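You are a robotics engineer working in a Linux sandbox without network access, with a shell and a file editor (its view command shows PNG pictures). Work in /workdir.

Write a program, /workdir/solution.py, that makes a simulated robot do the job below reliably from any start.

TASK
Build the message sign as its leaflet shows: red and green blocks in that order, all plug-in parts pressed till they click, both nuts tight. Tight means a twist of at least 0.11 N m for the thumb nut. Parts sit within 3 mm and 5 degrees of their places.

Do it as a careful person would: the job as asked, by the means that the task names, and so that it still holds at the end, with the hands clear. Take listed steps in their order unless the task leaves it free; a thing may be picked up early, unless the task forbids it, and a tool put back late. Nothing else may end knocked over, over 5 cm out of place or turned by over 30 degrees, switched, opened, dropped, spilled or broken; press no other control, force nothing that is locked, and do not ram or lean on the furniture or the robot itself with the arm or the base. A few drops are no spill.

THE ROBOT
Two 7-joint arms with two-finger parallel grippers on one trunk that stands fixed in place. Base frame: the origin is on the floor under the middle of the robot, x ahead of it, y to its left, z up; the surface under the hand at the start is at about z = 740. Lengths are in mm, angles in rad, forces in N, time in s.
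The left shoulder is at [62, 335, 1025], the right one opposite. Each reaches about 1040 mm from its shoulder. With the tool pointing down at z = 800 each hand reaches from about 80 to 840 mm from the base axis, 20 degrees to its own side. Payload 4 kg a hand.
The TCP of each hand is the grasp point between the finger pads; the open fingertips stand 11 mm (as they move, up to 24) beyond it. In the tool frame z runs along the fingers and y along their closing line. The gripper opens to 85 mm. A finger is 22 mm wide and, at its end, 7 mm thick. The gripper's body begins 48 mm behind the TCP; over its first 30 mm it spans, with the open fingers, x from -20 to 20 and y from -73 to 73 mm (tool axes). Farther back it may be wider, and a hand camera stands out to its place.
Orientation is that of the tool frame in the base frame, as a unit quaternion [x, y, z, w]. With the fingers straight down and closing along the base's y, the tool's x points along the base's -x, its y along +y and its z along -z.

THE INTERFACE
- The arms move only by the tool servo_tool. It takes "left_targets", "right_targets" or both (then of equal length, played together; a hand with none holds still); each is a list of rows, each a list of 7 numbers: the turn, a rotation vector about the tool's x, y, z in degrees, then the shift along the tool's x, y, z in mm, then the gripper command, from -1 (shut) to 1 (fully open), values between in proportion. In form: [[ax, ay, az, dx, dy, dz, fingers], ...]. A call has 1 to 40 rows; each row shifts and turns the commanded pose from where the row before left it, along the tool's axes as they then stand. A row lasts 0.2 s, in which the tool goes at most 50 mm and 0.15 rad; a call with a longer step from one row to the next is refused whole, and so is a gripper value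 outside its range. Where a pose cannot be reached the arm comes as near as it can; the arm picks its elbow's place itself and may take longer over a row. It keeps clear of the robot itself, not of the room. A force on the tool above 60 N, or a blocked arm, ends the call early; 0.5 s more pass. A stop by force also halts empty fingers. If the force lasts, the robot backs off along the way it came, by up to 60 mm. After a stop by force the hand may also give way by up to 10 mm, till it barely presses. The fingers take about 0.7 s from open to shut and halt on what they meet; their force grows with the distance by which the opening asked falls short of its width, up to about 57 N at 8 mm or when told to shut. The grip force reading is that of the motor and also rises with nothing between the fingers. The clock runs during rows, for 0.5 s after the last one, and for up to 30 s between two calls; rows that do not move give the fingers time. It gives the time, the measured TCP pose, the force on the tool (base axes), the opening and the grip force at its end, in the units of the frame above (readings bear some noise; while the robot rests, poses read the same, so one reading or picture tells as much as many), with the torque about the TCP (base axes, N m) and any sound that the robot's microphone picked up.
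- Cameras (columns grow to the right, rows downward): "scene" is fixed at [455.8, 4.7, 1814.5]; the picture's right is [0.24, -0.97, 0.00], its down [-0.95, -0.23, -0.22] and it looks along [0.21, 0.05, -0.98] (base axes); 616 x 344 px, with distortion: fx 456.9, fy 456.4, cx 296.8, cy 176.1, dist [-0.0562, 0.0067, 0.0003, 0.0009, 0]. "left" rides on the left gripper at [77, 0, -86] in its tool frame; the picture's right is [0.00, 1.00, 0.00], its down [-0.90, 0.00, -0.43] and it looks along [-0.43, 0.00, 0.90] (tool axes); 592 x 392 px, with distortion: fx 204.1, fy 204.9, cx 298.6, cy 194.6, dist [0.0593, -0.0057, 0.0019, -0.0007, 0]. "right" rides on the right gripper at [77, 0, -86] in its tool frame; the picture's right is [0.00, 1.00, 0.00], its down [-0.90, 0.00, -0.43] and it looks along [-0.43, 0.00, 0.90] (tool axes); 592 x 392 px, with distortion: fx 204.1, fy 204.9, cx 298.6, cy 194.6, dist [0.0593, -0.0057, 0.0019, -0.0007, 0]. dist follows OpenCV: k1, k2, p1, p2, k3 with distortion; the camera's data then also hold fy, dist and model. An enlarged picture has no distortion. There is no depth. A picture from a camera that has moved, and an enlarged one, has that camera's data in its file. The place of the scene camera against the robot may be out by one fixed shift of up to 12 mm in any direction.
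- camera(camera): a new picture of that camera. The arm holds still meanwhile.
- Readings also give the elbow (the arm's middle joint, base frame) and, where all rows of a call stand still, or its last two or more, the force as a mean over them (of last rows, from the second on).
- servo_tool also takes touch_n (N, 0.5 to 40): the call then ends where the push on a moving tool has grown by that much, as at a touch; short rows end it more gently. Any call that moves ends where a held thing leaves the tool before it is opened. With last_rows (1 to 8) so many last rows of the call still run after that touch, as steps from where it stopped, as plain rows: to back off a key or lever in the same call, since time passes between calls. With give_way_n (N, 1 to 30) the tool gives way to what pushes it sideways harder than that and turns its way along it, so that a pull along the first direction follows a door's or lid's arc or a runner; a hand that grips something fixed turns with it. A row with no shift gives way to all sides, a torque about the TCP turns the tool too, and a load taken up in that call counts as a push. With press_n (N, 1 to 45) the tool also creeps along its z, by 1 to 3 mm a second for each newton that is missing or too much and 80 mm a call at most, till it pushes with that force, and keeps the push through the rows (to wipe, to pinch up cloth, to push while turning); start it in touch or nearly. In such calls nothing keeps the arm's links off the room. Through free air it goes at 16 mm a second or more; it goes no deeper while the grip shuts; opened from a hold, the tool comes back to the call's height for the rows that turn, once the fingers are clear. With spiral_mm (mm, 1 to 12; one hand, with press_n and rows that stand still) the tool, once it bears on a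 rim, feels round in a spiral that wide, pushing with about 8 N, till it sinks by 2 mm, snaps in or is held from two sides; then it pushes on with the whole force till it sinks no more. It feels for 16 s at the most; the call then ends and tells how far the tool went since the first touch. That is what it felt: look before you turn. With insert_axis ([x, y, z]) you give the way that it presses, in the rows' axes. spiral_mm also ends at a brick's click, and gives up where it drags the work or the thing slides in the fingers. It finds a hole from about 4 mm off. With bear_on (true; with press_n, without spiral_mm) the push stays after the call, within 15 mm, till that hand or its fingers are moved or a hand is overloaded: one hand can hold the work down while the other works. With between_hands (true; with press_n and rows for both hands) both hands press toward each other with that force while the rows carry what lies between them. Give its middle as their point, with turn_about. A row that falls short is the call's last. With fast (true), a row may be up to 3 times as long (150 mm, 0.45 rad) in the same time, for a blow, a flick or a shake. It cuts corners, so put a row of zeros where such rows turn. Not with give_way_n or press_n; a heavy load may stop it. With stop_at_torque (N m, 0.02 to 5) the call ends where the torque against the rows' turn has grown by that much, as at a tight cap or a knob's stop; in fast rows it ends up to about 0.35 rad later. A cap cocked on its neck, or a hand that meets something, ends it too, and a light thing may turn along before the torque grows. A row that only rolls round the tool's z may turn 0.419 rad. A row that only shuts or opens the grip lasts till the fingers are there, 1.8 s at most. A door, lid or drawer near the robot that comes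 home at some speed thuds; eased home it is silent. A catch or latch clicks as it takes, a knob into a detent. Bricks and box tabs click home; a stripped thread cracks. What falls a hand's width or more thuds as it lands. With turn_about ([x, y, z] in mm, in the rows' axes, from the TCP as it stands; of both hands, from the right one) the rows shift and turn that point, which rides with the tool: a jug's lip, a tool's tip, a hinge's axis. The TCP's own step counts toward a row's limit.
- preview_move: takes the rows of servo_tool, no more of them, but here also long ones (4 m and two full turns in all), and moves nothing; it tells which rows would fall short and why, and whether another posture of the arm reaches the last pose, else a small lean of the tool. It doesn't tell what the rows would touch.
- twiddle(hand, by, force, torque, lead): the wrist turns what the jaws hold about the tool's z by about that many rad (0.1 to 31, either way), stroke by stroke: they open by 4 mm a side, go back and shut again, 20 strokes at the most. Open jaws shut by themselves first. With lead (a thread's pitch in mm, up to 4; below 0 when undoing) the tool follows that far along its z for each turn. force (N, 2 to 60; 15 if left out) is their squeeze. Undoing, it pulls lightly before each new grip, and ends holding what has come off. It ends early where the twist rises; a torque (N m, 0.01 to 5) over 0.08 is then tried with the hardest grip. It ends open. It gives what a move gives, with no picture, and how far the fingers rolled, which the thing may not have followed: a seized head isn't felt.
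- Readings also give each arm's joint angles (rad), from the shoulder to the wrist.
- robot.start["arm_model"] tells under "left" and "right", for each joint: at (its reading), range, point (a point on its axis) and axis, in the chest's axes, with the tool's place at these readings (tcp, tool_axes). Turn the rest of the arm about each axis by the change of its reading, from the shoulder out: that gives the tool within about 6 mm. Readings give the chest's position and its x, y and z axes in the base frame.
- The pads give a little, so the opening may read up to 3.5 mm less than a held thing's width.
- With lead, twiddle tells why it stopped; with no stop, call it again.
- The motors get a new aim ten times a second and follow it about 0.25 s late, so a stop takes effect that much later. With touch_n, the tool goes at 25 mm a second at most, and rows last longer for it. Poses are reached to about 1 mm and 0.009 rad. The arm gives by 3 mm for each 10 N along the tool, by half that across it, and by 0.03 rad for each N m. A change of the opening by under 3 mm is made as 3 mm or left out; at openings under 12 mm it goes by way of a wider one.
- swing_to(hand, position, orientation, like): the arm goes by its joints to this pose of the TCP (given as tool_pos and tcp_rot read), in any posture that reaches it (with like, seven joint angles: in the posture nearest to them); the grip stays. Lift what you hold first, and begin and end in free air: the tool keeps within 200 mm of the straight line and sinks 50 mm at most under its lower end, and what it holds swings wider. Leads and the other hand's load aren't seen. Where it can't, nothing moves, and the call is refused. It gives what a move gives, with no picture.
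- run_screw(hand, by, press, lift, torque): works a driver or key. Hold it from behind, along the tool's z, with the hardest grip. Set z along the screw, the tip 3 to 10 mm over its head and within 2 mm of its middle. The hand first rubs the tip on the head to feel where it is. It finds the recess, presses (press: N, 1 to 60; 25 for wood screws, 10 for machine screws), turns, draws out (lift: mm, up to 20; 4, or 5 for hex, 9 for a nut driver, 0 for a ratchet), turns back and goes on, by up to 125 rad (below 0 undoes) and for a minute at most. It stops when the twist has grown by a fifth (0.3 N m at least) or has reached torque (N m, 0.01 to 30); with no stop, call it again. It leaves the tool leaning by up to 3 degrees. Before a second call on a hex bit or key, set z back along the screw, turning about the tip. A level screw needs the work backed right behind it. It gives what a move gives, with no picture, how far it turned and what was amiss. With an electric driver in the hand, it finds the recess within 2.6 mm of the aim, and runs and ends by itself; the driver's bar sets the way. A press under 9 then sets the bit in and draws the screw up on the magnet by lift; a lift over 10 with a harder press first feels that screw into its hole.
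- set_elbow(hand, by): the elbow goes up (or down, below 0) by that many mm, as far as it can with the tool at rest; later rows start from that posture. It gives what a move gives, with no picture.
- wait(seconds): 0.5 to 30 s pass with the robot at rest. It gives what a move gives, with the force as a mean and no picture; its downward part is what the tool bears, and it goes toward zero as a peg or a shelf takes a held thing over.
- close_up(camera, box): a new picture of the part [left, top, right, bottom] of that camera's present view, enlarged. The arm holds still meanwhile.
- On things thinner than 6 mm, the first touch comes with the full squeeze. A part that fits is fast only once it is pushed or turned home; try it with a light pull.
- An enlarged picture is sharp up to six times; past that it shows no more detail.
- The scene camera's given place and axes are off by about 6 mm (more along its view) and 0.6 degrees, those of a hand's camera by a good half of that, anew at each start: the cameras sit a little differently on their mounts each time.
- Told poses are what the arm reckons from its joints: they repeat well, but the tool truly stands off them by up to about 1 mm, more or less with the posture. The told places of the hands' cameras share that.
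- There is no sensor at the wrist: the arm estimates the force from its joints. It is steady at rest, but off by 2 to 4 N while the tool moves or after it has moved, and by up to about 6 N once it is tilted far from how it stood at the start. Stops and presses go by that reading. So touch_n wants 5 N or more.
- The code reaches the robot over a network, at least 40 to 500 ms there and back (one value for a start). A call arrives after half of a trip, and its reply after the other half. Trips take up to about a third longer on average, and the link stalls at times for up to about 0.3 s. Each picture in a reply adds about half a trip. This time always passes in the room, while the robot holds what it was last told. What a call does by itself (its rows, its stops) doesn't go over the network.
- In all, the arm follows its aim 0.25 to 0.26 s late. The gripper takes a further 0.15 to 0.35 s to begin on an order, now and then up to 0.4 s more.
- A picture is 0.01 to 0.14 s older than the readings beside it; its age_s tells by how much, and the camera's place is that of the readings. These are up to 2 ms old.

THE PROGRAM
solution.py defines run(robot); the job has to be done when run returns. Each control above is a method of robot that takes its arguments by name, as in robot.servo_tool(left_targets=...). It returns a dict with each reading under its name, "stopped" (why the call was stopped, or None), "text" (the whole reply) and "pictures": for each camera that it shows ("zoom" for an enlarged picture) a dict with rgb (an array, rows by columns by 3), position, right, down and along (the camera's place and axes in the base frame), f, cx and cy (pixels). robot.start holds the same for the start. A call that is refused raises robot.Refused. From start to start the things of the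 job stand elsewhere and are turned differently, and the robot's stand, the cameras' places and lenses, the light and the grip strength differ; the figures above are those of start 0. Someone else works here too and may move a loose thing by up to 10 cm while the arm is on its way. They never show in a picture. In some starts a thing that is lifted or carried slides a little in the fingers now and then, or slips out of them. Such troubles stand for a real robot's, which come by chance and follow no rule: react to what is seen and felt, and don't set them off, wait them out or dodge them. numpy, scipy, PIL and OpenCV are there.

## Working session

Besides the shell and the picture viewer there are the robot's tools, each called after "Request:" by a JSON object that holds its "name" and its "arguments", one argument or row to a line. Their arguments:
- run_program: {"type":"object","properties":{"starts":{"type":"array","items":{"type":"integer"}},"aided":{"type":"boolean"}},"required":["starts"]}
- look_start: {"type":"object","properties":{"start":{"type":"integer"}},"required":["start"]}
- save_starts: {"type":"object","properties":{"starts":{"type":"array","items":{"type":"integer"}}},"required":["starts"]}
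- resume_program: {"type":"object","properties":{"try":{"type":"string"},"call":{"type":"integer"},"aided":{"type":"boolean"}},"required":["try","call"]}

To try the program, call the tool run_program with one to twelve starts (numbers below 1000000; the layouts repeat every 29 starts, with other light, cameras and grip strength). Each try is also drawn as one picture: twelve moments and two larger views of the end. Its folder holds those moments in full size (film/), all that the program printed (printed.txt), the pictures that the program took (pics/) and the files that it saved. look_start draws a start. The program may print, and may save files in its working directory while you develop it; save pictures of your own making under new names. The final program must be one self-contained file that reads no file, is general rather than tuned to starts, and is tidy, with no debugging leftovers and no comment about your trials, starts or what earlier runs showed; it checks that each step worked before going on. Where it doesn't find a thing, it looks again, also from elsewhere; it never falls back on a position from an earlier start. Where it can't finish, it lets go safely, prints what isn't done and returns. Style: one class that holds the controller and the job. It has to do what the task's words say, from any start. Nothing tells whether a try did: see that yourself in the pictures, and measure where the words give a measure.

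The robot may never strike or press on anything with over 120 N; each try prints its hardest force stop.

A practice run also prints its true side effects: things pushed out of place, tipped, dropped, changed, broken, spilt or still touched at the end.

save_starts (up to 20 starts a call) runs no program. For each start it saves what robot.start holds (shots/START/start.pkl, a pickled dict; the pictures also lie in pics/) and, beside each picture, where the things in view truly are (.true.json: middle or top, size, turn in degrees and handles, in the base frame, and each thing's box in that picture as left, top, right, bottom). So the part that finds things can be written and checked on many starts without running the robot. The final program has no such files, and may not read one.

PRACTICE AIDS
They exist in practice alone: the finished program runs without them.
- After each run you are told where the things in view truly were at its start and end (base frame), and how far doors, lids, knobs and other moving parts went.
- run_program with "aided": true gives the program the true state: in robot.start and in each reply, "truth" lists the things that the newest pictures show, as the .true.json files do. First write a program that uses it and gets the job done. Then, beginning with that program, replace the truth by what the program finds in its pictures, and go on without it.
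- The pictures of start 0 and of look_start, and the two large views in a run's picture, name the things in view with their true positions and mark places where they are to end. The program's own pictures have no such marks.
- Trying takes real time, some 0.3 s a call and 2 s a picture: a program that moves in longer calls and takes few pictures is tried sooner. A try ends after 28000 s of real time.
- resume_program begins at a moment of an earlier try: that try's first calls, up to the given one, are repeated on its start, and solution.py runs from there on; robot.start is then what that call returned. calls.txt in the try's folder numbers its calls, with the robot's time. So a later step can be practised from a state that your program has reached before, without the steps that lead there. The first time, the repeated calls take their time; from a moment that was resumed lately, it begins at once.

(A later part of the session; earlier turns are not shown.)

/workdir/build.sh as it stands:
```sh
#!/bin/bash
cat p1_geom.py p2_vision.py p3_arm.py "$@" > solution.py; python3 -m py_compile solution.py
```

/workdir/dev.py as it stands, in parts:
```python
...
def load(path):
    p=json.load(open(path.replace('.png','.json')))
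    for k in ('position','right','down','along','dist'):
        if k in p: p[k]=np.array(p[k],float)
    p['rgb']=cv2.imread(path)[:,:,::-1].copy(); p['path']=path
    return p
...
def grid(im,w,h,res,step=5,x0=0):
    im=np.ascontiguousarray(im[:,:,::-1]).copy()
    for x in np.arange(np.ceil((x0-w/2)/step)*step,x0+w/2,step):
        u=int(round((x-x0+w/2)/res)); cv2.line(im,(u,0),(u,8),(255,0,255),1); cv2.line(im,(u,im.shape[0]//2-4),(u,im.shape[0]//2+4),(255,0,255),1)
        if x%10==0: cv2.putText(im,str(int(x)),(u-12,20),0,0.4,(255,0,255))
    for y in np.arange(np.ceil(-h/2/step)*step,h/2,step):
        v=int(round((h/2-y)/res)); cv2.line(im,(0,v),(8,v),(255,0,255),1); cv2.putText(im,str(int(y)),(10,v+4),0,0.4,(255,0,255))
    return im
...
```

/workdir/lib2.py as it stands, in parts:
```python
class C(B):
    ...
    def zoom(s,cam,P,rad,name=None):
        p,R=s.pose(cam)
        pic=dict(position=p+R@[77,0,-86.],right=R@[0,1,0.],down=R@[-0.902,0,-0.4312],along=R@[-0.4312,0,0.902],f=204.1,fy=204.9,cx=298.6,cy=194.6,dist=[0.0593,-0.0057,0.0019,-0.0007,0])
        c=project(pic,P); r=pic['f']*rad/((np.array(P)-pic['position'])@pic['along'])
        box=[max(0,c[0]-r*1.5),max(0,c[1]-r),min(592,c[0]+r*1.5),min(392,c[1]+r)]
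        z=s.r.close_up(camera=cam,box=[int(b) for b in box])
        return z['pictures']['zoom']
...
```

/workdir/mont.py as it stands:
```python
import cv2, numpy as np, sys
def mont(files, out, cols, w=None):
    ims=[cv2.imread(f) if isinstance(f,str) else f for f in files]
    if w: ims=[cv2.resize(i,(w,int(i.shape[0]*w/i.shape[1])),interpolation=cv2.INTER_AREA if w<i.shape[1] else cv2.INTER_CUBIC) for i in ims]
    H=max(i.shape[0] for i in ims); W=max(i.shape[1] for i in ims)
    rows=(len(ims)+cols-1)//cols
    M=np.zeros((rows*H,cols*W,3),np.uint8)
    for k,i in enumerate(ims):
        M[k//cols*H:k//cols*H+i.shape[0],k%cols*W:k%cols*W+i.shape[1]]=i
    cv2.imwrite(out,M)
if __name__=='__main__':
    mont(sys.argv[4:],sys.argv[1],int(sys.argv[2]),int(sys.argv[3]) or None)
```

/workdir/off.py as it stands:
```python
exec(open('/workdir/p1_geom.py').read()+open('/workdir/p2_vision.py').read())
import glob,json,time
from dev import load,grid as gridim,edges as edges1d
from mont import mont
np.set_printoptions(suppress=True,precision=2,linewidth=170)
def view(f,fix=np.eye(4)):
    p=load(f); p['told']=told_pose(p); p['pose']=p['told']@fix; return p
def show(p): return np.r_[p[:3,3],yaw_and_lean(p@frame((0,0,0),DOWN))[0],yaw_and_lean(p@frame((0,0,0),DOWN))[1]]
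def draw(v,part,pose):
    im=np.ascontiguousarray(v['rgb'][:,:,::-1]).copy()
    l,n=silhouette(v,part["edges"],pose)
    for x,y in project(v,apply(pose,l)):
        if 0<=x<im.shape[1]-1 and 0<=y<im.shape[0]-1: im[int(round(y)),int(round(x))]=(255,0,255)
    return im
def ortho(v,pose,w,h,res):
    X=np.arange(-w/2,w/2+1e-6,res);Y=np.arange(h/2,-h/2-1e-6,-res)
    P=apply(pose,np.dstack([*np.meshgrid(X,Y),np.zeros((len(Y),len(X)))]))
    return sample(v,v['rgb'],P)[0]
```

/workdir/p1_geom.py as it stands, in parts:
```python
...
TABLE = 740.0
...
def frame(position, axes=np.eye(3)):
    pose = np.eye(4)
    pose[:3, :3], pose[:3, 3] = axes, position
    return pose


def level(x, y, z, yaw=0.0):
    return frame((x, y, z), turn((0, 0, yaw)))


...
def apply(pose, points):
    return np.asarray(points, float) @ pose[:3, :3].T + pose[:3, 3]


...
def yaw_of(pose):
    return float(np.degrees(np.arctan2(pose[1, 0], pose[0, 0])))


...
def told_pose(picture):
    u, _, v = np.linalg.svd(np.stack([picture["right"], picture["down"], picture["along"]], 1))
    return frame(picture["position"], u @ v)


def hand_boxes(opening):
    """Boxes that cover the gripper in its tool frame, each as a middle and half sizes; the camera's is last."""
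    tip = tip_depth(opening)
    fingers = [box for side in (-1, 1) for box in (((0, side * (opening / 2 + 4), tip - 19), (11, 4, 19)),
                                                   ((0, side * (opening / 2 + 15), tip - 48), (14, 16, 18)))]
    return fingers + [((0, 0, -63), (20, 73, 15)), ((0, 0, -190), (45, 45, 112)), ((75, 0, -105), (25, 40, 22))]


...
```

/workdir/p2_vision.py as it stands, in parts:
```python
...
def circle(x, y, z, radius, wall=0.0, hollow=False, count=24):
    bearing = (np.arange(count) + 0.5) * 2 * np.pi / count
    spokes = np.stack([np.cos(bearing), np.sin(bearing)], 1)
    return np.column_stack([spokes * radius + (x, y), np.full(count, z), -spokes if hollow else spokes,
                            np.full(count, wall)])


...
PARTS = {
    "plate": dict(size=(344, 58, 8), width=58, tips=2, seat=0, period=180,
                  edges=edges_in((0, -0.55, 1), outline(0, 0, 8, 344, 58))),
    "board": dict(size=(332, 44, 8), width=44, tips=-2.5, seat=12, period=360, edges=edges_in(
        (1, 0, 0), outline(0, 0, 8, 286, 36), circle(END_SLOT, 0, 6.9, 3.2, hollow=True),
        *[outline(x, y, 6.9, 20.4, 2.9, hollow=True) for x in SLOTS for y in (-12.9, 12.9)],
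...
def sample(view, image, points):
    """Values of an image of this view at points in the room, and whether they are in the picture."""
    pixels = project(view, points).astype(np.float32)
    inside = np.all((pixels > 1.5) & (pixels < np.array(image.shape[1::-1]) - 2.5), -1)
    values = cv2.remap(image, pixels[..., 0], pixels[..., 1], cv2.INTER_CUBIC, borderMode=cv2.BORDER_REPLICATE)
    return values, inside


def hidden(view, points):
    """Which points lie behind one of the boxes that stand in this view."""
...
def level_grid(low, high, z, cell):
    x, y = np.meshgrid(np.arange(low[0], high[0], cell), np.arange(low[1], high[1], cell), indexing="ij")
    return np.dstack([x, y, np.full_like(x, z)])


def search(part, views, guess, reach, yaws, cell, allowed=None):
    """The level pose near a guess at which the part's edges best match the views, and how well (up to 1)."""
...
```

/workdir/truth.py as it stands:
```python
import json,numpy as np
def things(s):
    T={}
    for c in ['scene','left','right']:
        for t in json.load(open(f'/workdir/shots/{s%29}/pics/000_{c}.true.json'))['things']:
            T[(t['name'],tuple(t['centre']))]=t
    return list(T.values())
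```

Request:
{"name": "run_program", "arguments": {
  "starts": [3],
  "aided": true
}}

```text
start 3: the program ran to its end; ended at 95 s after 38 calls; force stops 0; side effects: none; picture: runs/013_start3/film.png
truly, at the start (base frame, mm): sign back plate middle [679.0, -19.0, 764.0], turned -93.0 degrees; driver board middle [501.0, 181.0, 758.0], turned -89.0 degrees; sign surround middle [490.0, -225.0, 752.0], turned -86.0 degrees; sign window middle [778.0, 190.0, 755.0], turned -90.0 degrees; sign bezel middle [777.0, -215.0, 756.0], turned -89.0 degrees; green dot matrix block middle [704.0, 281.0, 747.0], turned 80.0 degrees; red dot matrix block middle [575.0, 335.0, 747.0], turned -13.0 degrees; red dot matrix block middle [602.0, -336.0, 747.0], turned 34.0 degrees; green dot matrix block middle [699.0, -404.0, 747.0], turned -7.0 degrees; red dot matrix block middle [652.0, 341.0, 747.0], turned 83.0 degrees; red dot matrix block middle [589.0, 214.0, 747.0], turned 170.0 degrees; controller card middle [569.0, -109.0, 747.0], turned 69.0 degrees; buzzer middle [613.0, -58.0, 748.0], turned -6.0 degrees; thumb nut middle [620.0, -240.0, 747.0], turned -34.0 degrees; thumb nut middle [924.0, -262.0, 747.0], turned 99.0 degrees; parts rest middle [501.0, 181.0, 747.0], turned -89.0 degrees
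truly, at the end (base frame, mm): sign back plate middle [679.0, -19.0, 764.0], turned -93.0 degrees; driver board middle [501.0, 181.0, 758.0], turned -89.0 degrees; sign surround middle [490.0, -225.0, 752.0], turned -86.0 degrees; sign window middle [778.0, 190.0, 755.0], turned -90.0 degrees; sign bezel middle [777.0, -215.0, 756.0], turned -89.0 degrees; green dot matrix block middle [704.0, 281.0, 747.0], turned 80.0 degrees; red dot matrix block middle [575.0, 335.0, 747.0], turned -13.0 degrees; red dot matrix block middle [602.0, -336.0, 747.0], turned 34.0 degrees; green dot matrix block middle [699.0, -404.0, 747.0], turned -7.0 degrees; red dot matrix block middle [652.0, 341.0, 747.0], turned 83.0 degrees; red dot matrix block middle [589.0, 214.0, 747.0], turned 170.0 degrees; controller card middle [569.0, -109.0, 747.0], turned 69.0 degrees; buzzer middle [613.0, -58.0, 748.0], turned -6.0 degrees; thumb nut middle [620.0, -240.0, 747.0], turned -34.0 degrees; thumb nut middle [924.0, -262.0, 747.0], turned 99.0 degrees; power lead middle [619.0, -575.0, 743.0]
start      [ 0.49  0.09 -0.3  -0.22  0.07 -0.17] [-0.05 -0.62  0.7  -0.08  0.08  0.16] [-0.03  0.57  0.7   0.33 -0.1   0.31]
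again      [-0.03  0.57  0.7   0.33 -0.1   0.31] [-0.27 -0.34 -0.1  -0.4  -0.08  0.08] [-0.58  1.09  0.3   0.14  0.07 -0.06]
touch_n    [-0.28  0.49 -0.1   0.03  0.11 -0.17] [ 0.29 -0.19  0.7   0.08 -0.24  0.16] [ 0.27  0.9   0.1   0.03  0.11 -0.06]
1.5 []
swing      [ 0.2   0.    0.2   0.14  0.07 -0.06] [-0.34  0.37 -0.9  -0.16 -0.   -0.16] [0.37 0.07 0.4  0.29 0.15 0.09]
grip       [-0.13  0.27  0.3  -0.07 -0.22 -0.02] [ 0.01  0.45  0.1  -0.32 -0.16  0.16] [-0.18 -0.04  0.3   0.36  0.01  0.2 ]
shut       [ 0.22 -0.04  0.4   0.25  0.04 -0.02] [-0.31  0.18 -0.7  -0.24 -0.08 -0.  ] [-0.61 -0.21  0.    0.18 -0.18  0.09]
open       [-0.31 -0.21 -0.1   0.07 -0.14  0.09] [-0.75  0.08 -0.2  -0.41  0.08 -0.16] [-0.16  0.71  0.4   0.22 -0.07  0.09]
touch_n    [-0.46 -0.19 -0.2   0.03  0.11 -0.17] [-0.08 -0.39  0.   -0.16 -0.16 -0.16] [-0.61 -0.59  0.    0.14  0.07 -0.02]
0.8 []
swing      [-0.2   0.1   0.2  -0.11  0.03 -0.17] [ 0.36  0.17 -0.6  -0.41  0.08 -0.16] [-0.03 -0.43  0.4   0.07 -0.14  0.2 ]
grip       [-0.13  0.07  0.5  -0.07 -0.22 -0.02] [-0.09  0.45  0.5  -0.24 -0.08  0.08] [-0.18  0.96  0.8   0.14  0.07  0.34]
shut       [0.02 0.46 0.4  0.07 0.22 0.2 ] [-0.41  0.08 -0.7  -0.41  0.08 -0.  ] [-0.11  0.49  0.1   0.36  0.01  0.31]
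open       [-0.01 -0.51 -0.2   0.25  0.04  0.2 ] [-0.55  0.28  0.1  -0.32 -0.   -0.16] [-0.26 -0.69  0.4   0.18 -0.18 -0.02]
[2.197, -0.33, 2.585, 1.67, 0.183, 1.194, -1.223] [151.7, 427.9, 1424.1]
7.6 [] [-0.469, 0.298, 0.007, 1.656, 0.0, 1.185, -1.093] [168.1, 391.1, 1427.1] [ 0.4  -0.6  -0.4   0.16  0.   -0.16]
```

```bash
cd /workdir; F=(runs/012_start0/pics/*zoom.png); echo ${#F[@]}; python3 mont.py tmp/m.png 3 440 ${F[@]:26:6}
```

```text
46
```

View /workdir/tmp/m.png

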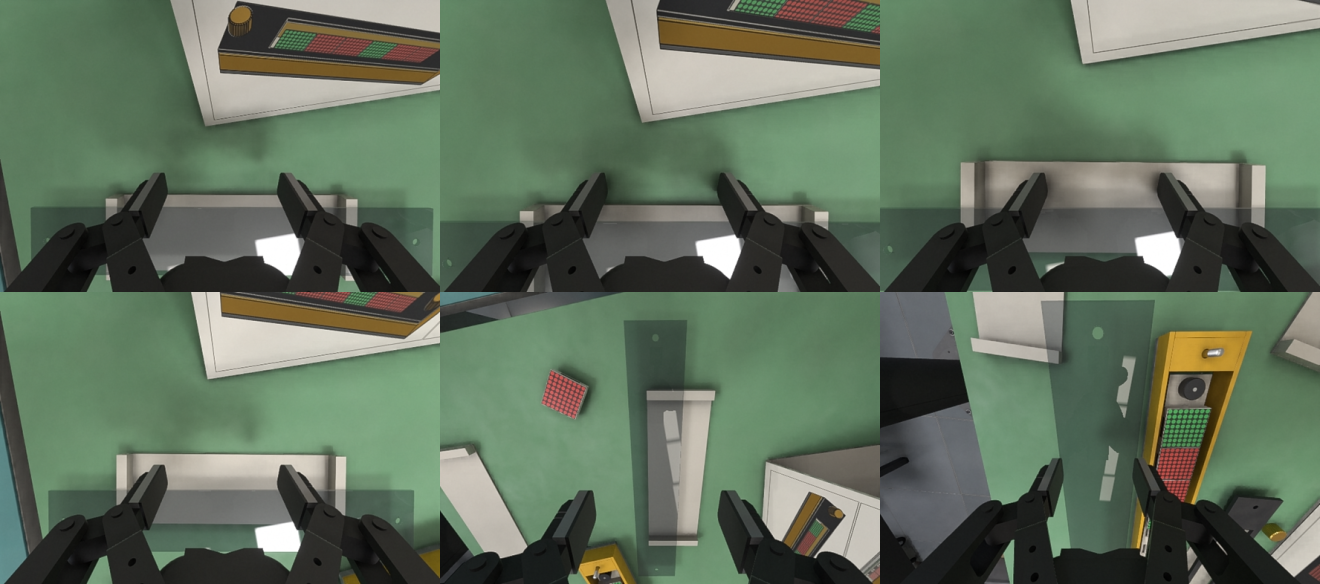

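```bash
cd /workdir; cat > tmp/a.py <<'E'
import sys; sys.path.insert(0,'/workdir')
exec(open('/workdir/off.py').read())
ims=[]
for s in (0,3,4,7,10,11):
    fs=sorted(glob.glob(f'runs/008_start{s}/pics/*zoom.png')); vs=[view(f) for k,f in enumerate(fs) if k!=2]
    G=level_grid((300,-700),(1050,600),750,2.0); acc=np.zeros(G.shape); W=np.zeros(G.shape[:2])
    for v in vs:
        val,ins=sample(v,np.float32(v['rgb']),G); w=ins*np.exp(-np.linalg.norm(G[...,:2]-v['pose'][:2,3]+(0,-70 if v in vs[:0] else 0),axis=2)/15)
        acc+=val*w[...,None]; W+=w
    ims.append(np.uint8(np.clip(acc/np.maximum(W,1e-300)[...,None],0,255))[::-1,::-1,::-1])
mont(ims,'tmp/m.png',2)
E
sed -i 's/+(0,-70 if v in vs\[:0\] else 0)//' tmp/a.py; python3 tmp/a.py
```

```text
(no output)
```

View /workdir/tmp/m.png

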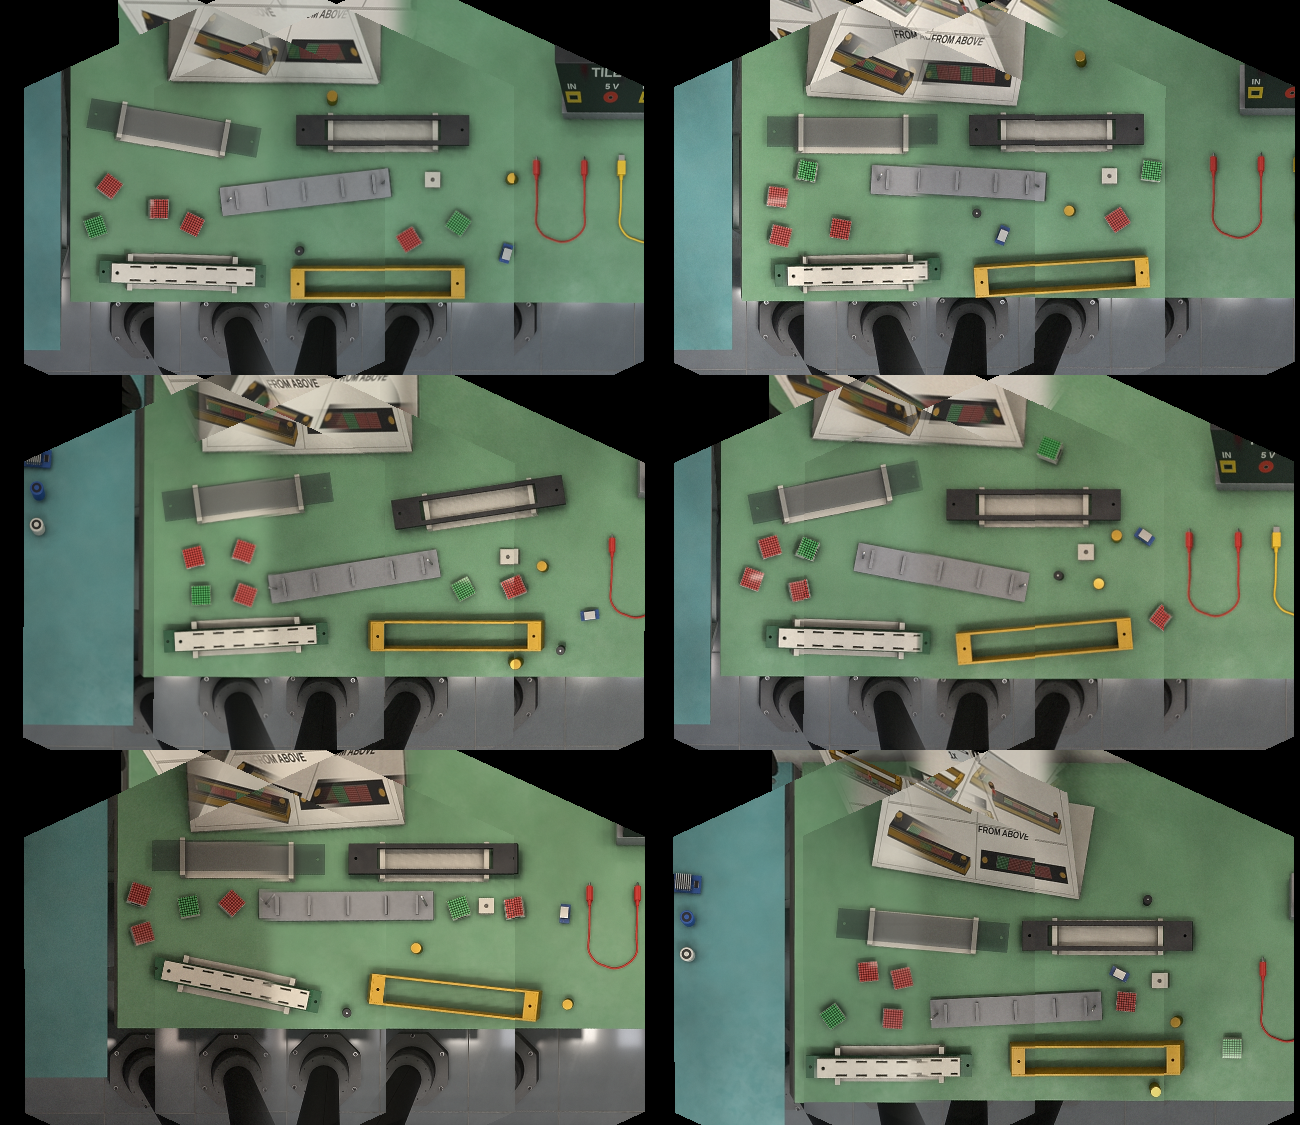

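```bash
cd /workdir; cat > p2b_survey.py <<'E'
MAT = np.float32([105, 145, 108])
GRID = level_grid((300, -720), (1060, 620), TABLE + 10, 2.0)


def from_above(view, grid):
    """The view's colours on a level grid, balanced so that the mat looks as usual, and which cells it sees."""
    colours, inside = sample(view, np.float32(view["rgb"]), grid)
    colours, seen = np.maximum(colours, 0), inside & ~hidden(view, grid)
    green = seen & (colours[..., 1] > 1.12 * colours[..., ::2].max(-1))
    return colours * (MAT / np.median(colours[green], 0) if green.sum() > 200 else 1), seen


def shades(colours):
    """How much each cell looks like the mat and like each kind of small part, from 0 to 1."""
    red, green, blue = np.moveaxis(np.log(colours + 8), -1, 0)

    def ramp(value, low, high):
        return np.clip((value - low) / (high - low), 0, 1)

    return {
        "mat": ramp(abs(green - red - 0.31), 0.2, 0.12) * ramp(abs(green - blue - 0.27), 0.2, 0.12),
        "red": ramp(red - green, 0.0, 0.4) * ramp(green - blue, 0.6, 0.35),
        "green": ramp(green - (red + blue) / 2, 0.38, 0.55) * ramp(green - red, 0.2, 0.4),
        "card": ramp(blue - green, 0.05, 0.3),
        "buzzer": ramp(green, 4.75, 4.45) * ramp(abs(green - red), 0.22, 0.12) * ramp(abs(green - blue), 0.3, 0.15),
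        "nut": ramp(green - blue, 0.35, 0.6) * ramp(red - green, -0.25, -0.05) * ramp(red - green, 0.7, 0.5),
    }


def ring_mean(values, inner, outer):
    reach = int(outer / 2)
    radius = 2 * np.hypot(*np.mgrid[-reach:reach + 1, -reach:reach + 1])
    kernel = np.float32((radius >= inner) & (radius <= outer))
    return cv2.filter2D(np.float32(values), -1, kernel / kernel.sum(), borderType=cv2.BORDER_CONSTANT)


def footprint(kind, pose, margin=0.0):
    """The cells of the table's grid that a part covers."""
    local = apply(np.linalg.inv(pose), GRID)
    return np.all(np.abs(local[..., :2]) < np.array(PARTS[kind]["size"][:2]) / 2 + margin, -1)


def table_maps(views):
    """Where the mat is bare, and for each kind of small part how much each place looks like one."""
    bare, likeness = np.zeros(GRID.shape[:2], bool), {}
    for view in views:
        colours, seen = from_above(view, GRID)
        shade = shades(colours)
        bare |= seen & (shade["mat"] > 0.5)
        for kind, (filled, clear) in SMALL.items():
            like = shade[kind] * seen
            like = np.minimum(ring_mean(like, 0, filled) * (2 if kind == "card" else 1), 1) - ring_mean(like, clear, clear + 6)
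            likeness[kind] = np.maximum(likeness.get(kind, 0), like * ring_mean(seen, 0, clear))
    for kind, (_, clear) in SMALL.items():
        likeness[kind] *= np.clip(ring_mean(bare, clear, clear + 10) / 0.5, 0, 1)
    return bare, likeness


SMALL = {"red": (19, 30), "green": (19, 30), "card": (19, 26), "buzzer": (9, 16), "nut": (11, 17)}


def peaks(likeness, apart):
    """The places of the table's grid that stand out most, best first, each with its height."""
    likeness, found = likeness.copy(), []
    while likeness.max() > 0.2 and len(found) < 8:
        place = GRID[np.unravel_index(np.argmax(likeness), likeness.shape)]
        found.append((place[:2], float(likeness.max())))
        likeness[np.linalg.norm(GRID - place, axis=2) < apart] = 0
    return found


def read_strip(view, grid):
    """The colours along the leaflet's picture of the sign from above, from left to right, and where it is seen."""
    colours, seen = from_above(view, grid)
    cell = grid[1, 0, 0] - grid[0, 0, 0]
    red, green, blue = np.moveaxis(np.log(cv2.GaussianBlur(colours, (0, 0), 1.2 / cell) + 8), -1, 0)
    paper = seen & (np.minimum(red, blue) > 4.6) & (abs(green - red) < 0.18) & (abs(green - blue) < 0.25)
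    ink = cv2.morphologyEx(np.uint8(~paper), cv2.MORPH_OPEN, np.ones((int(7 / cell),) * 2, np.uint8))
    count, labels, stats, _ = cv2.connectedComponentsWithStats(ink)
    best = (0.0, None, None)
    for label in range(1, count):
        bar = labels == label
        if not 2500 < stats[label, cv2.CC_STAT_AREA] * cell ** 2 < 25000 or not seen[bar].all():
            continue
        is_red = bar & (red - green > 0.25) & (green - blue < 0.3)
        is_green = bar & (green - red > 0.3) & (green - blue > 0.15)
        lit = cv2.morphologyEx(np.uint8(is_red | is_green), cv2.MORPH_OPEN, np.ones((int(5 / cell),) * 2, np.uint8)) > 0
        if lit.sum() < 0.2 * bar.sum() or (bar & (green - blue > 0.5) & (red > green)).sum() > 0.1 * bar.sum():
            continue
        places = grid[lit][:, :2]
        axis = np.linalg.svd(places - places.mean(0), full_matrices=False)[2][0]
        along = places @ axis * -np.sign(axis[1])
        bins = np.digitize(along, np.linspace(*np.percentile(along, (0.5, 99.5)), 7)[1:-1])
        shares = np.bincount(bins, is_red[lit], 6) / np.maximum(np.bincount(bins, minlength=6), 1)
        clarity = np.min(np.abs(2 * shares - 1)) * min(1, 1.5 * np.bincount(bins, minlength=6).min() * 6 / len(bins))
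        if clarity > best[0]:
            best = (float(clarity), tuple("red" if share > 0.5 else "green" for share in shares), grid[bar])
    return best


E
sed -i 's/p2_vision.py p3/p2_vision.py p2b_survey.py p3/' build.sh; sed -i "s|open('/workdir/p2_vision.py').read())|open('/workdir/p2_vision.py').read()+open('/workdir/p2b_survey.py').read())|" off.py
cat > tmp/sv.py <<'E'
import sys; sys.path.insert(0,'/workdir')
exec(open('/workdir/off.py').read())
from truth import things
N={'red':'red dot','green':'green dot','card':'controller','buzzer':'buzzer','nut':'thumb','surround':'sign sur','plate':'sign back','board':'driver','bezel':'sign bez','window':'sign win'}
for s in range(12):
    fs=sorted(glob.glob(f'runs/008_start{s}/pics/*zoom.png')); vs=[view(f) for k,f in enumerate(fs) if k!=2]
    T=things(s); t0=time.time(); bare,like=table_maps(vs); out=[]
    taken=np.zeros_like(bare)
    for t in T:
        if t['size'][0]>300: taken|=footprint('plate',level(*t['centre'],t['yaw']),4)
    for k in SMALL:
        tr=[np.array(t['centre'][:2]) for t in T if t['name'].startswith(N[k]) and 'holder' not in t['name']]
        P=peaks(like[k]*~taken,30); good=[(sc,min(np.linalg.norm(p-q) for q in tr)) for p,sc in P]
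        out.append(f"{k}:{sum(d<12 for _,d in good)}/{len(tr)} min {min([sc for sc,d in good if d<12] or [0]):.2f} err {max([d for sc,d in good if d<12] or [0]):.0f} false {max([sc for sc,d in good if d>=12] or [0]):.2f}")
    print(s,' | '.join(out)); t1=time.time()
    G=level_grid((700,-400),(1250,450),750,1.5)
    print('    ',[(round(c,2),''.join(x[0] for x in o)) for c,o,_ in (read_strip(v,G) for v in vs) if o],round(t1-t0,1),round(time.time()-t1,1))
E
python3 tmp/sv.py
```

```text
0 red:4/4 min 0.97 err 10 false 0.54 | green:2/2 min 0.85 err 10 false 0.00 | card:1/1 min 0.51 err 4 false 0.21 | buzzer:1/1 min 0.73 err 4 false 0.73 | nut:2/2 min 0.99 err 4 false 0.82
     [(0.6, 'grrgrr'), (0.57, 'grrgrr')] 1.1 0.1
1 red:4/4 min 0.98 err 5 false 0.41 | green:2/2 min 0.46 err 6 false 0.00 | card:1/1 min 0.37 err 7 false 0.42 | buzzer:1/1 min 0.71 err 4 false 0.80 | nut:2/2 min 0.99 err 5 false 0.74
     [(0.91, 'grrgrr')] 1.0 0.1
2 red:4/4 min 0.98 err 8 false 0.39 | green:2/2 min 0.36 err 8 false 0.00 | card:1/1 min 0.57 err 7 false 0.21 | buzzer:1/1 min 0.75 err 3 false 0.66 | nut:2/2 min 0.99 err 4 false 0.75
     [(0.84, 'grrgrr')] 1.0 0.1
3 red:4/4 min 0.92 err 11 false 0.49 | green:1/2 min 0.84 err 9 false 0.86 | card:1/1 min 0.54 err 9 false 0.32 | buzzer:1/1 min 0.75 err 10 false 0.64 | nut:2/2 min 0.97 err 8 false 0.66
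     [] 1.0 0.1
4 red:4/4 min 0.98 err 8 false 0.61 | green:2/2 min 0.84 err 1 false 0.00 | card:1/1 min 0.43 err 2 false 0.22 | buzzer:0/1 min 0.00 err 0 false 0.72 | nut:2/2 min 1.00 err 3 false 0.56
     [(0.68, 'grrgrr')] 1.0 0.1
5 red:4/4 min 0.97 err 4 false 0.44 | green:2/2 min 0.79 err 3 false 0.00 | card:1/1 min 0.42 err 8 false 0.00 | buzzer:1/1 min 0.67 err 2 false 0.80 | nut:2/2 min 0.99 err 3 false 0.90
     [(0.76, 'grrgrr'), (0.84, 'grrgrr')] 1.0 0.1
6 red:4/4 min 0.98 err 9 false 0.41 | green:2/2 min 0.70 err 9 false 0.00 | card:1/1 min 0.53 err 11 false 0.38 | buzzer:1/1 min 0.78 err 6 false 0.77 | nut:1/2 min 0.99 err 6 false 0.72
     [] 1.1 0.1
7 red:3/4 min 0.90 err 6 false 0.99 | green:0/2 min 0.00 err 0 false 0.96 | card:1/1 min 0.56 err 7 false 0.00 | buzzer:1/1 min 0.77 err 4 false 0.74 | nut:2/2 min 1.00 err 8 false 0.83
     [] 1.0 0.1
8 red:4/4 min 0.96 err 9 false 0.52 | green:2/2 min 0.79 err 7 false 0.00 | card:1/1 min 0.28 err 8 false 0.00 | buzzer:1/1 min 0.74 err 4 false 0.63 | nut:2/2 min 0.93 err 8 false 0.52
     [] 1.1 0.1
9 red:3/4 min 0.99 err 10 false 0.99 | green:2/2 min 0.60 err 10 false 0.29 | card:1/1 min 0.21 err 6 false 0.27 | buzzer:1/1 min 0.72 err 8 false 0.60 | nut:2/2 min 0.99 err 8 false 0.70
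     [] 1.4 0.2
10 red:4/4 min 0.98 err 7 false 0.58 | green:2/2 min 0.66 err 6 false 0.00 | card:1/1 min 0.51 err 4 false 0.21 | buzzer:1/1 min 0.75 err 3 false 0.78 | nut:2/2 min 1.00 err 4 false 0.57
     [(0.77, 'grrgrr')] 1.4 0.2
11 red:4/4 min 0.98 err 12 false 0.38 | green:1/2 min 0.88 err 2 false 0.00 | card:1/1 min 0.47 err 7 false 0.43 | buzzer:1/1 min 0.83 err 1 false 0.87 | nut:2/2 min 0.97 err 3 false 0.55
     [] 1.3 0.1
```

```bash
cd /workdir; cat > tmp/a.py <<'E'
import sys; sys.path.insert(0,'/workdir')
exec(open('/workdir/off.py').read())
ims=[]
for s in (4,7,9,11):
    fs=sorted(glob.glob(f'runs/008_start{s}/pics/*zoom.png')); vs=[view(f) for k,f in enumerate(fs) if k!=2]
    bare,like=table_maps(vs)
    im=np.uint8(np.dstack([bare*110+90]*3))
    for k,c in dict(red=(0,0,255),green=(0,200,0),card=(255,0,0),buzzer=(0,0,0),nut=(0,200,255)).items():
        for p,sc in peaks(like[k],30):
            if sc>0.4 or k in('card','green'): cv2.circle(im,(int((p[1]+720)/2),int((p[0]-300)/2)),int(sc*9),c,1)
    ims.append(im[::-1,::-1])
mont(ims,'tmp/m.png',2)
E
python3 tmp/a.py
```

```text
(no output)
```

View /workdir/tmp/m.png

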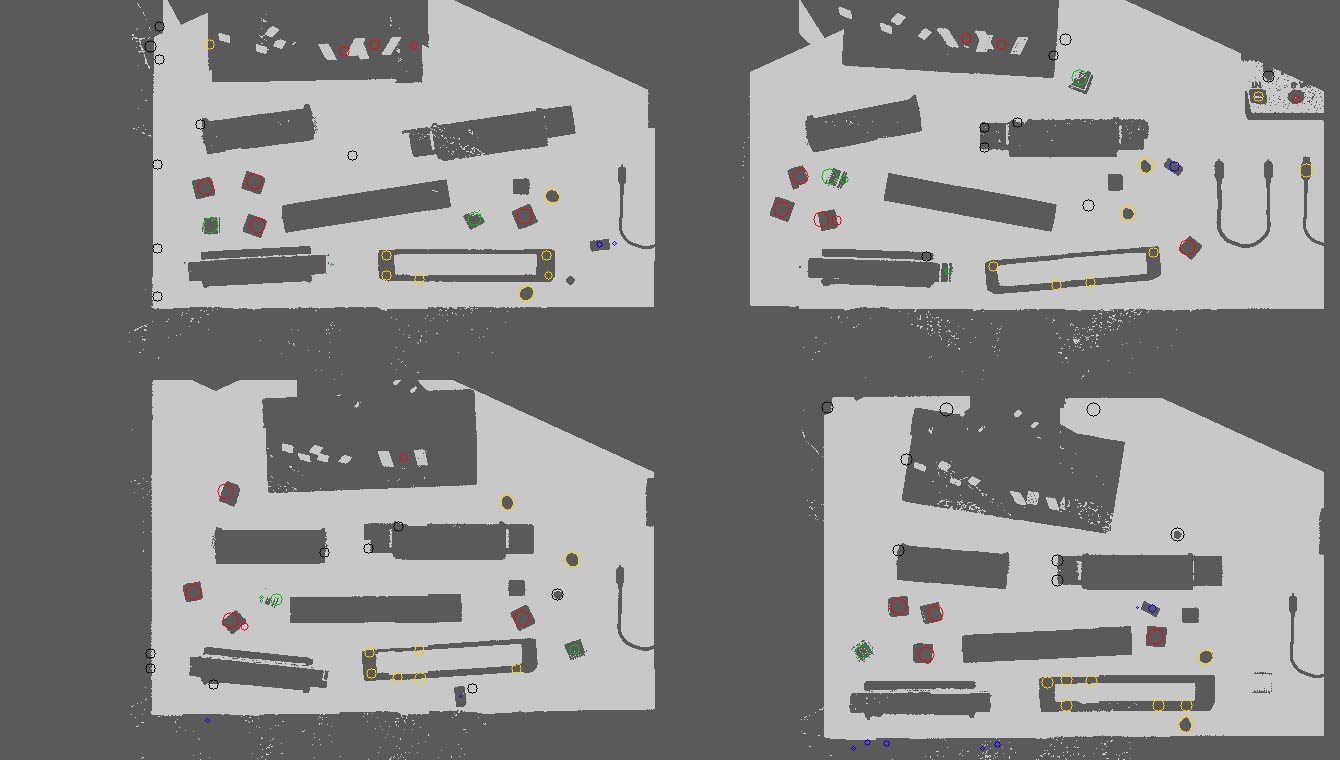

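```bash
cd /workdir; python3 - <<'E'
s=open('p2b_survey.py').read()
a=s.index('def from_above'); b=s.index('def ring_mean')
s=s[:a].replace('TABLE + 10','TABLE + 12')+'''SMALL = {"red": (19, 29), "green": (19, 29), "card": (19, 24), "buzzer": (9, 14), "nut": (11, 16)}


def from_above(view, grid):
    """The view's colours on a level grid, balanced so that the mat looks as usual, and which cells it sees."""
    colours, inside = sample(view, np.float32(view["rgb"]), grid)
    colours, seen = np.maximum(colours, 0), inside & ~hidden(view, grid)
    green = seen & (colours[..., 1] > 1.12 * colours[..., ::2].max(-1))
    return colours * (MAT / np.median(colours[green], 0) if green.sum() > 200 else 1), seen


def ramp(value, low, high):
    return np.clip((value - low) / (high - low), 0, 1)


def shades(colours):
    """How much each cell looks like the mat and like each kind of small part, from 0 to 1."""
    fine = np.log(colours[..., 1] + 20)
    grain = cv2.medianBlur(np.float32(np.abs(fine - cv2.medianBlur(np.float32(fine), 3))), 5)
    red, green, blue = np.moveaxis(np.log(cv2.GaussianBlur(colours, (0, 0), 0.6) + 8), -1, 0)
    return {
        "mat": ramp(abs(green - red - 0.31), 0.2, 0.12) * ramp(abs(green - blue - 0.27), 0.2, 0.12)
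        * ramp(grain, 0.035, 0.015),
        "red": ramp(red - green, 0.0, 0.3) * ramp(green - blue, 0.6, 0.35),
        "green": ramp(grain, 0.015, 0.04) * ramp(green - np.maximum(red, blue), 0.02, 0.12),
        "card": 3 * ramp(blue - green, 0.05, 0.25) * ramp(blue - red, 0.25, 0.45),
        "buzzer": ramp(green, 4.85, 4.5) * ramp(abs(green - red), 0.24, 0.14) * ramp(abs(green - blue), 0.3, 0.15),
        "nut": ramp(green - blue, 0.35, 0.6) * ramp(red - green, -0.25, -0.05) * ramp(red - green, 0.7, 0.5),
    }


'''+s[b:]
a=s.index('def table_maps'); b=s.index('def peaks')
s=s[:a]+'''def table_maps(views):
    """Where the mat is bare, and for each kind of small part how much each place looks like one."""
    sights = [from_above(view, GRID) for view in views]
    aside = np.array([np.where(seen, np.linalg.norm(GRID[..., :2] - view["pose"][:2, 3], axis=2), np.inf)
                      for view, (_, seen) in zip(views, sights)])
    bare, likeness = np.zeros(GRID.shape[:2], bool), dict.fromkeys(SMALL, 0)
    for number, (colours, seen) in enumerate(sights):
        shade = shades(colours)
        bare |= seen & (shade["mat"] > 0.5) & (aside.argmin(0) == number)
        for kind, (filled, clear) in SMALL.items():
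            like = np.minimum(ring_mean(shade[kind] * seen, 0, filled), 1) - ring_mean(shade[kind], clear, clear + 6)
            like *= ramp(ring_mean(shade["mat"] * seen, clear + 2, clear + 12), 0.1, 0.75)
            likeness[kind] = np.maximum(likeness[kind], like * seen * (aside[number] < aside.min(0) + 130))
    return bare, likeness


def find_long(kind, views, taken):
    """The pose of a long part in the survey, outside the cells that are taken, or None."""
    part, found = PARTS[kind], []
    middle = level(*GRID.mean((0, 1))[:2], LIES[kind])

    def allowed(places):
        cells = np.clip((places[..., :2] - GRID[0, 0, :2]) / 2, 0, np.array(taken.shape) - 1).astype(int)
        return ~taken[cells[..., 0], cells[..., 1]]

    for yaws in (np.arange(66, 114, 1.5), np.arange(66, 114, 1.5), np.arange(0, 180, 1.5)):
        pose, score = search(part, views, middle, (300, 520), yaws, 2.5, allowed)
        faces = apply(pose, [(x, y, part["size"][2]) for x in (-150, -142, 142, 150) for y in (-14, 14)])
        colours = np.vstack([colours[seen] for colours, seen in (
            (sample(view, np.float32(view["rgb"]), faces[None])) for view in views)])
        red, green, blue = np.log(np.median(colours, 0) + 8)
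        print('   ',kind,round(score,2),pose[:2,3],yaw_of(pose),round(green-red,2),round(green-blue,2),round(green,2)) #DBG
        return pose


LIES = {"surround": TABLE, "plate": TABLE, "board": TABLE + 14, "bezel": TABLE + 14, "window": TABLE + 14}


'''+s[b:]
open('p2b_survey.py','w').write(s)
E
cat >> off.py <<'E'
import pickle
def boxed(v,hand,fix=np.eye(4),gap=85):
    st=pickle.load(open('/workdir/shots/0/start.pkl','rb'))
    mount=np.linalg.inv(frame(st[hand+'_tool_pos'],Rotation.from_quat(st[hand+'_tcp_rot']).as_matrix()))@told_pose(st['pictures'][hand])
    v['tool']=v['told']@np.linalg.inv(mount); v['pose']=v['told']@fix
    v['boxes']=[(v['tool']@frame(m),np.add(h,1.)) for m,h in hand_boxes(gap)[:-1]]; return v
E
python3 - <<'E'
s=open('/workdir/tmp/sv.py').read()
s=s.replace("vs=[view(f) for k","vs=[boxed(view(f),'left') for k").replace("d<12","d<16").replace("d>=12","d>=16")
s=s[:s.index("    G=level_grid((700")]+'''    if s<3 or s>9:
      taken[:]=False
      for k in LIES:
        p=find_long(k,vs,taken); taken|=footprint(k,p,20); t=[t for t in T if t['name'].startswith(N[k])][0]
        if np.linalg.norm(p[:2,3]-t['centre'][:2])>9: print('      WRONG',t['centre'],t['yaw'])
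      print(time.time()-t1)
'''
open('/workdir/tmp/sv.py','w').write(s)
E
python3 tmp/sv.py
```

```text
0 red:4/4 min 0.98 err 4 false 0.44 | green:2/2 min 1.00 err 4 false 0.21 | card:1/1 min 0.69 err 2 false 0.28 | buzzer:1/1 min 0.80 err 2 false 0.64 | nut:2/2 min 0.99 err 4 false 0.81
    surround 0.85 [ 489.  -158.5] 89.99999999999999 -0.21 0.83 5.09
    plate 0.74 [664. -11.] 96.00000000000001 0.01 -0.02 4.89
    board 0.52 [501.5 236.5] 88.5 0.33 0.2 4.6
    bezel 0.77 [ 781.5 -166. ] 89.99999999999999 -0.0 0.0 4.13
    window 0.69 [789. 254.] 79.50000000000001 0.21 0.14 4.48
7.282038688659668
1 red:4/4 min 0.99 err 5 false 0.41 | green:2/2 min 0.99 err 7 false 0.00 | card:1/1 min 0.46 err 7 false 0.26 | buzzer:1/1 min 0.73 err 5 false 0.33 | nut:2/2 min 0.99 err 6 false 0.63
    surround 0.75 [ 421.5 -208.5] 92.99999999999999 0.01 0.19 4.29
    plate 0.74 [594.  -13.5] 91.5 -0.02 0.03 4.82
    board 0.53 [416.5 169. ] 91.5 0.14 0.19 4.72
    bezel 0.7 [ 699. -201.] 96.00000000000001 -0.02 0.06 4.16
    window 0.66 [689. 179.] 92.99999999999999 0.18 0.18 4.38
6.787204742431641
2 red:4/4 min 0.59 err 3 false 0.39 | green:2/2 min 0.99 err 4 false 0.22 | card:1/1 min 0.55 err 4 false 0.26 | buzzer:1/1 min 0.80 err 3 false 0.38 | nut:2/2 min 0.98 err 3 false 0.73
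    surround 0.76 [ 484.  -218.5] 89.99999999999999 -0.13 0.77 4.97
    plate 0.76 [644.   -3.5] 89.99999999999999 -0.02 0.01 4.91
    board 0.41 [466.5 201.5] 84.0 0.22 0.14 4.82
    bezel 0.74 [ 731.5 -198.5] 89.99999999999999 -0.02 0.04 4.26
    window 0.69 [729.  171.5] 89.99999999999999 0.19 0.16 4.52
6.53847599029541
3 red:4/4 min 0.98 err 8 false 0.43 | green:2/2 min 0.99 err 7 false 0.00 | card:1/1 min 0.58 err 9 false 0.27 | buzzer:1/1 min 0.76 err 10 false 0.44 | nut:2/2 min 0.94 err 8 false 0.50
4 red:4/4 min 0.98 err 4 false 0.40 | green:2/2 min 1.00 err 4 false 0.00 | card:1/1 min 0.57 err 2 false 0.30 | buzzer:1/1 min 0.53 err 1 false 0.29 | nut:2/2 min 0.98 err 4 false 0.24
5 red:4/4 min 0.94 err 1 false 0.44 | green:2/2 min 0.97 err 1 false 0.00 | card:1/1 min 0.50 err 4 false 0.29 | buzzer:1/1 min 0.72 err 2 false 0.44 | nut:2/2 min 0.99 err 3 false 0.83
6 red:4/4 min 0.35 err 6 false 0.39 | green:2/2 min 1.00 err 7 false 0.23 | card:1/1 min 0.57 err 8 false 0.29 | buzzer:1/1 min 0.83 err 6 false 0.32 | nut:2/2 min 0.36 err 7 false 0.45
7 red:4/4 min 0.96 err 4 false 0.45 | green:2/2 min 0.96 err 12 false 0.24 | card:1/1 min 0.77 err 6 false 0.23 | buzzer:1/1 min 0.78 err 4 false 0.59 | nut:2/2 min 0.98 err 6 false 0.81
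8 red:4/4 min 0.98 err 7 false 0.39 | green:2/2 min 1.00 err 3 false 0.00 | card:0/1 min 0.00 err 0 false 0.32 | buzzer:1/1 min 0.77 err 4 false 0.31 | nut:2/2 min 0.91 err 10 false 0.25
9 red:4/4 min 0.99 err 11 false 0.41 | green:2/2 min 0.91 err 5 false 0.00 | card:0/1 min 0.00 err 0 false 0.00 | buzzer:1/1 min 0.75 err 6 false 0.37 | nut:2/2 min 0.98 err 8 false 0.38
10 red:4/4 min 1.00 err 5 false 0.40 | green:2/2 min 0.98 err 6 false 0.00 | card:1/1 min 0.60 err 6 false 0.26 | buzzer:1/1 min 0.79 err 4 false 0.51 | nut:2/2 min 0.97 err 4 false 0.38
    surround 0.76 [ 556.5 -311. ] 84.0 -0.26 0.81 5.01
    plate 0.72 [739. -96.] 89.99999999999999 -0.06 0.05 4.76
    board 0.48 [579. 124.] 78.0 0.34 0.3 4.65
    bezel 0.77 [ 824. -271.] 89.99999999999999 -0.06 0.05 4.2
    window 0.54 [829. 124.] 88.5 0.14 0.21 4.28
6.6612114906311035
11 red:4/4 min 0.99 err 4 false 0.39 | green:2/2 min 1.00 err 3 false 0.00 | card:1/1 min 0.50 err 3 false 0.22 | buzzer:1/1 min 0.87 err 3 false 0.30 | nut:2/2 min 0.97 err 4 false 0.33
    surround 0.76 [ 436.5 -296. ] 89.99999999999999 -0.12 0.64 4.86
    plate 0.74 [ 529. -136.] 92.99999999999999 -0.02 0.02 4.78
    board 0.51 [419. 119.] 91.5 0.28 0.2 4.63
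    bezel 0.73 [ 676.5 -316. ] 89.99999999999999 -0.04 0.02 4.14
    window 0.68 [686.5  51.5] 85.5 0.19 0.17 4.43
6.698939323425293
```

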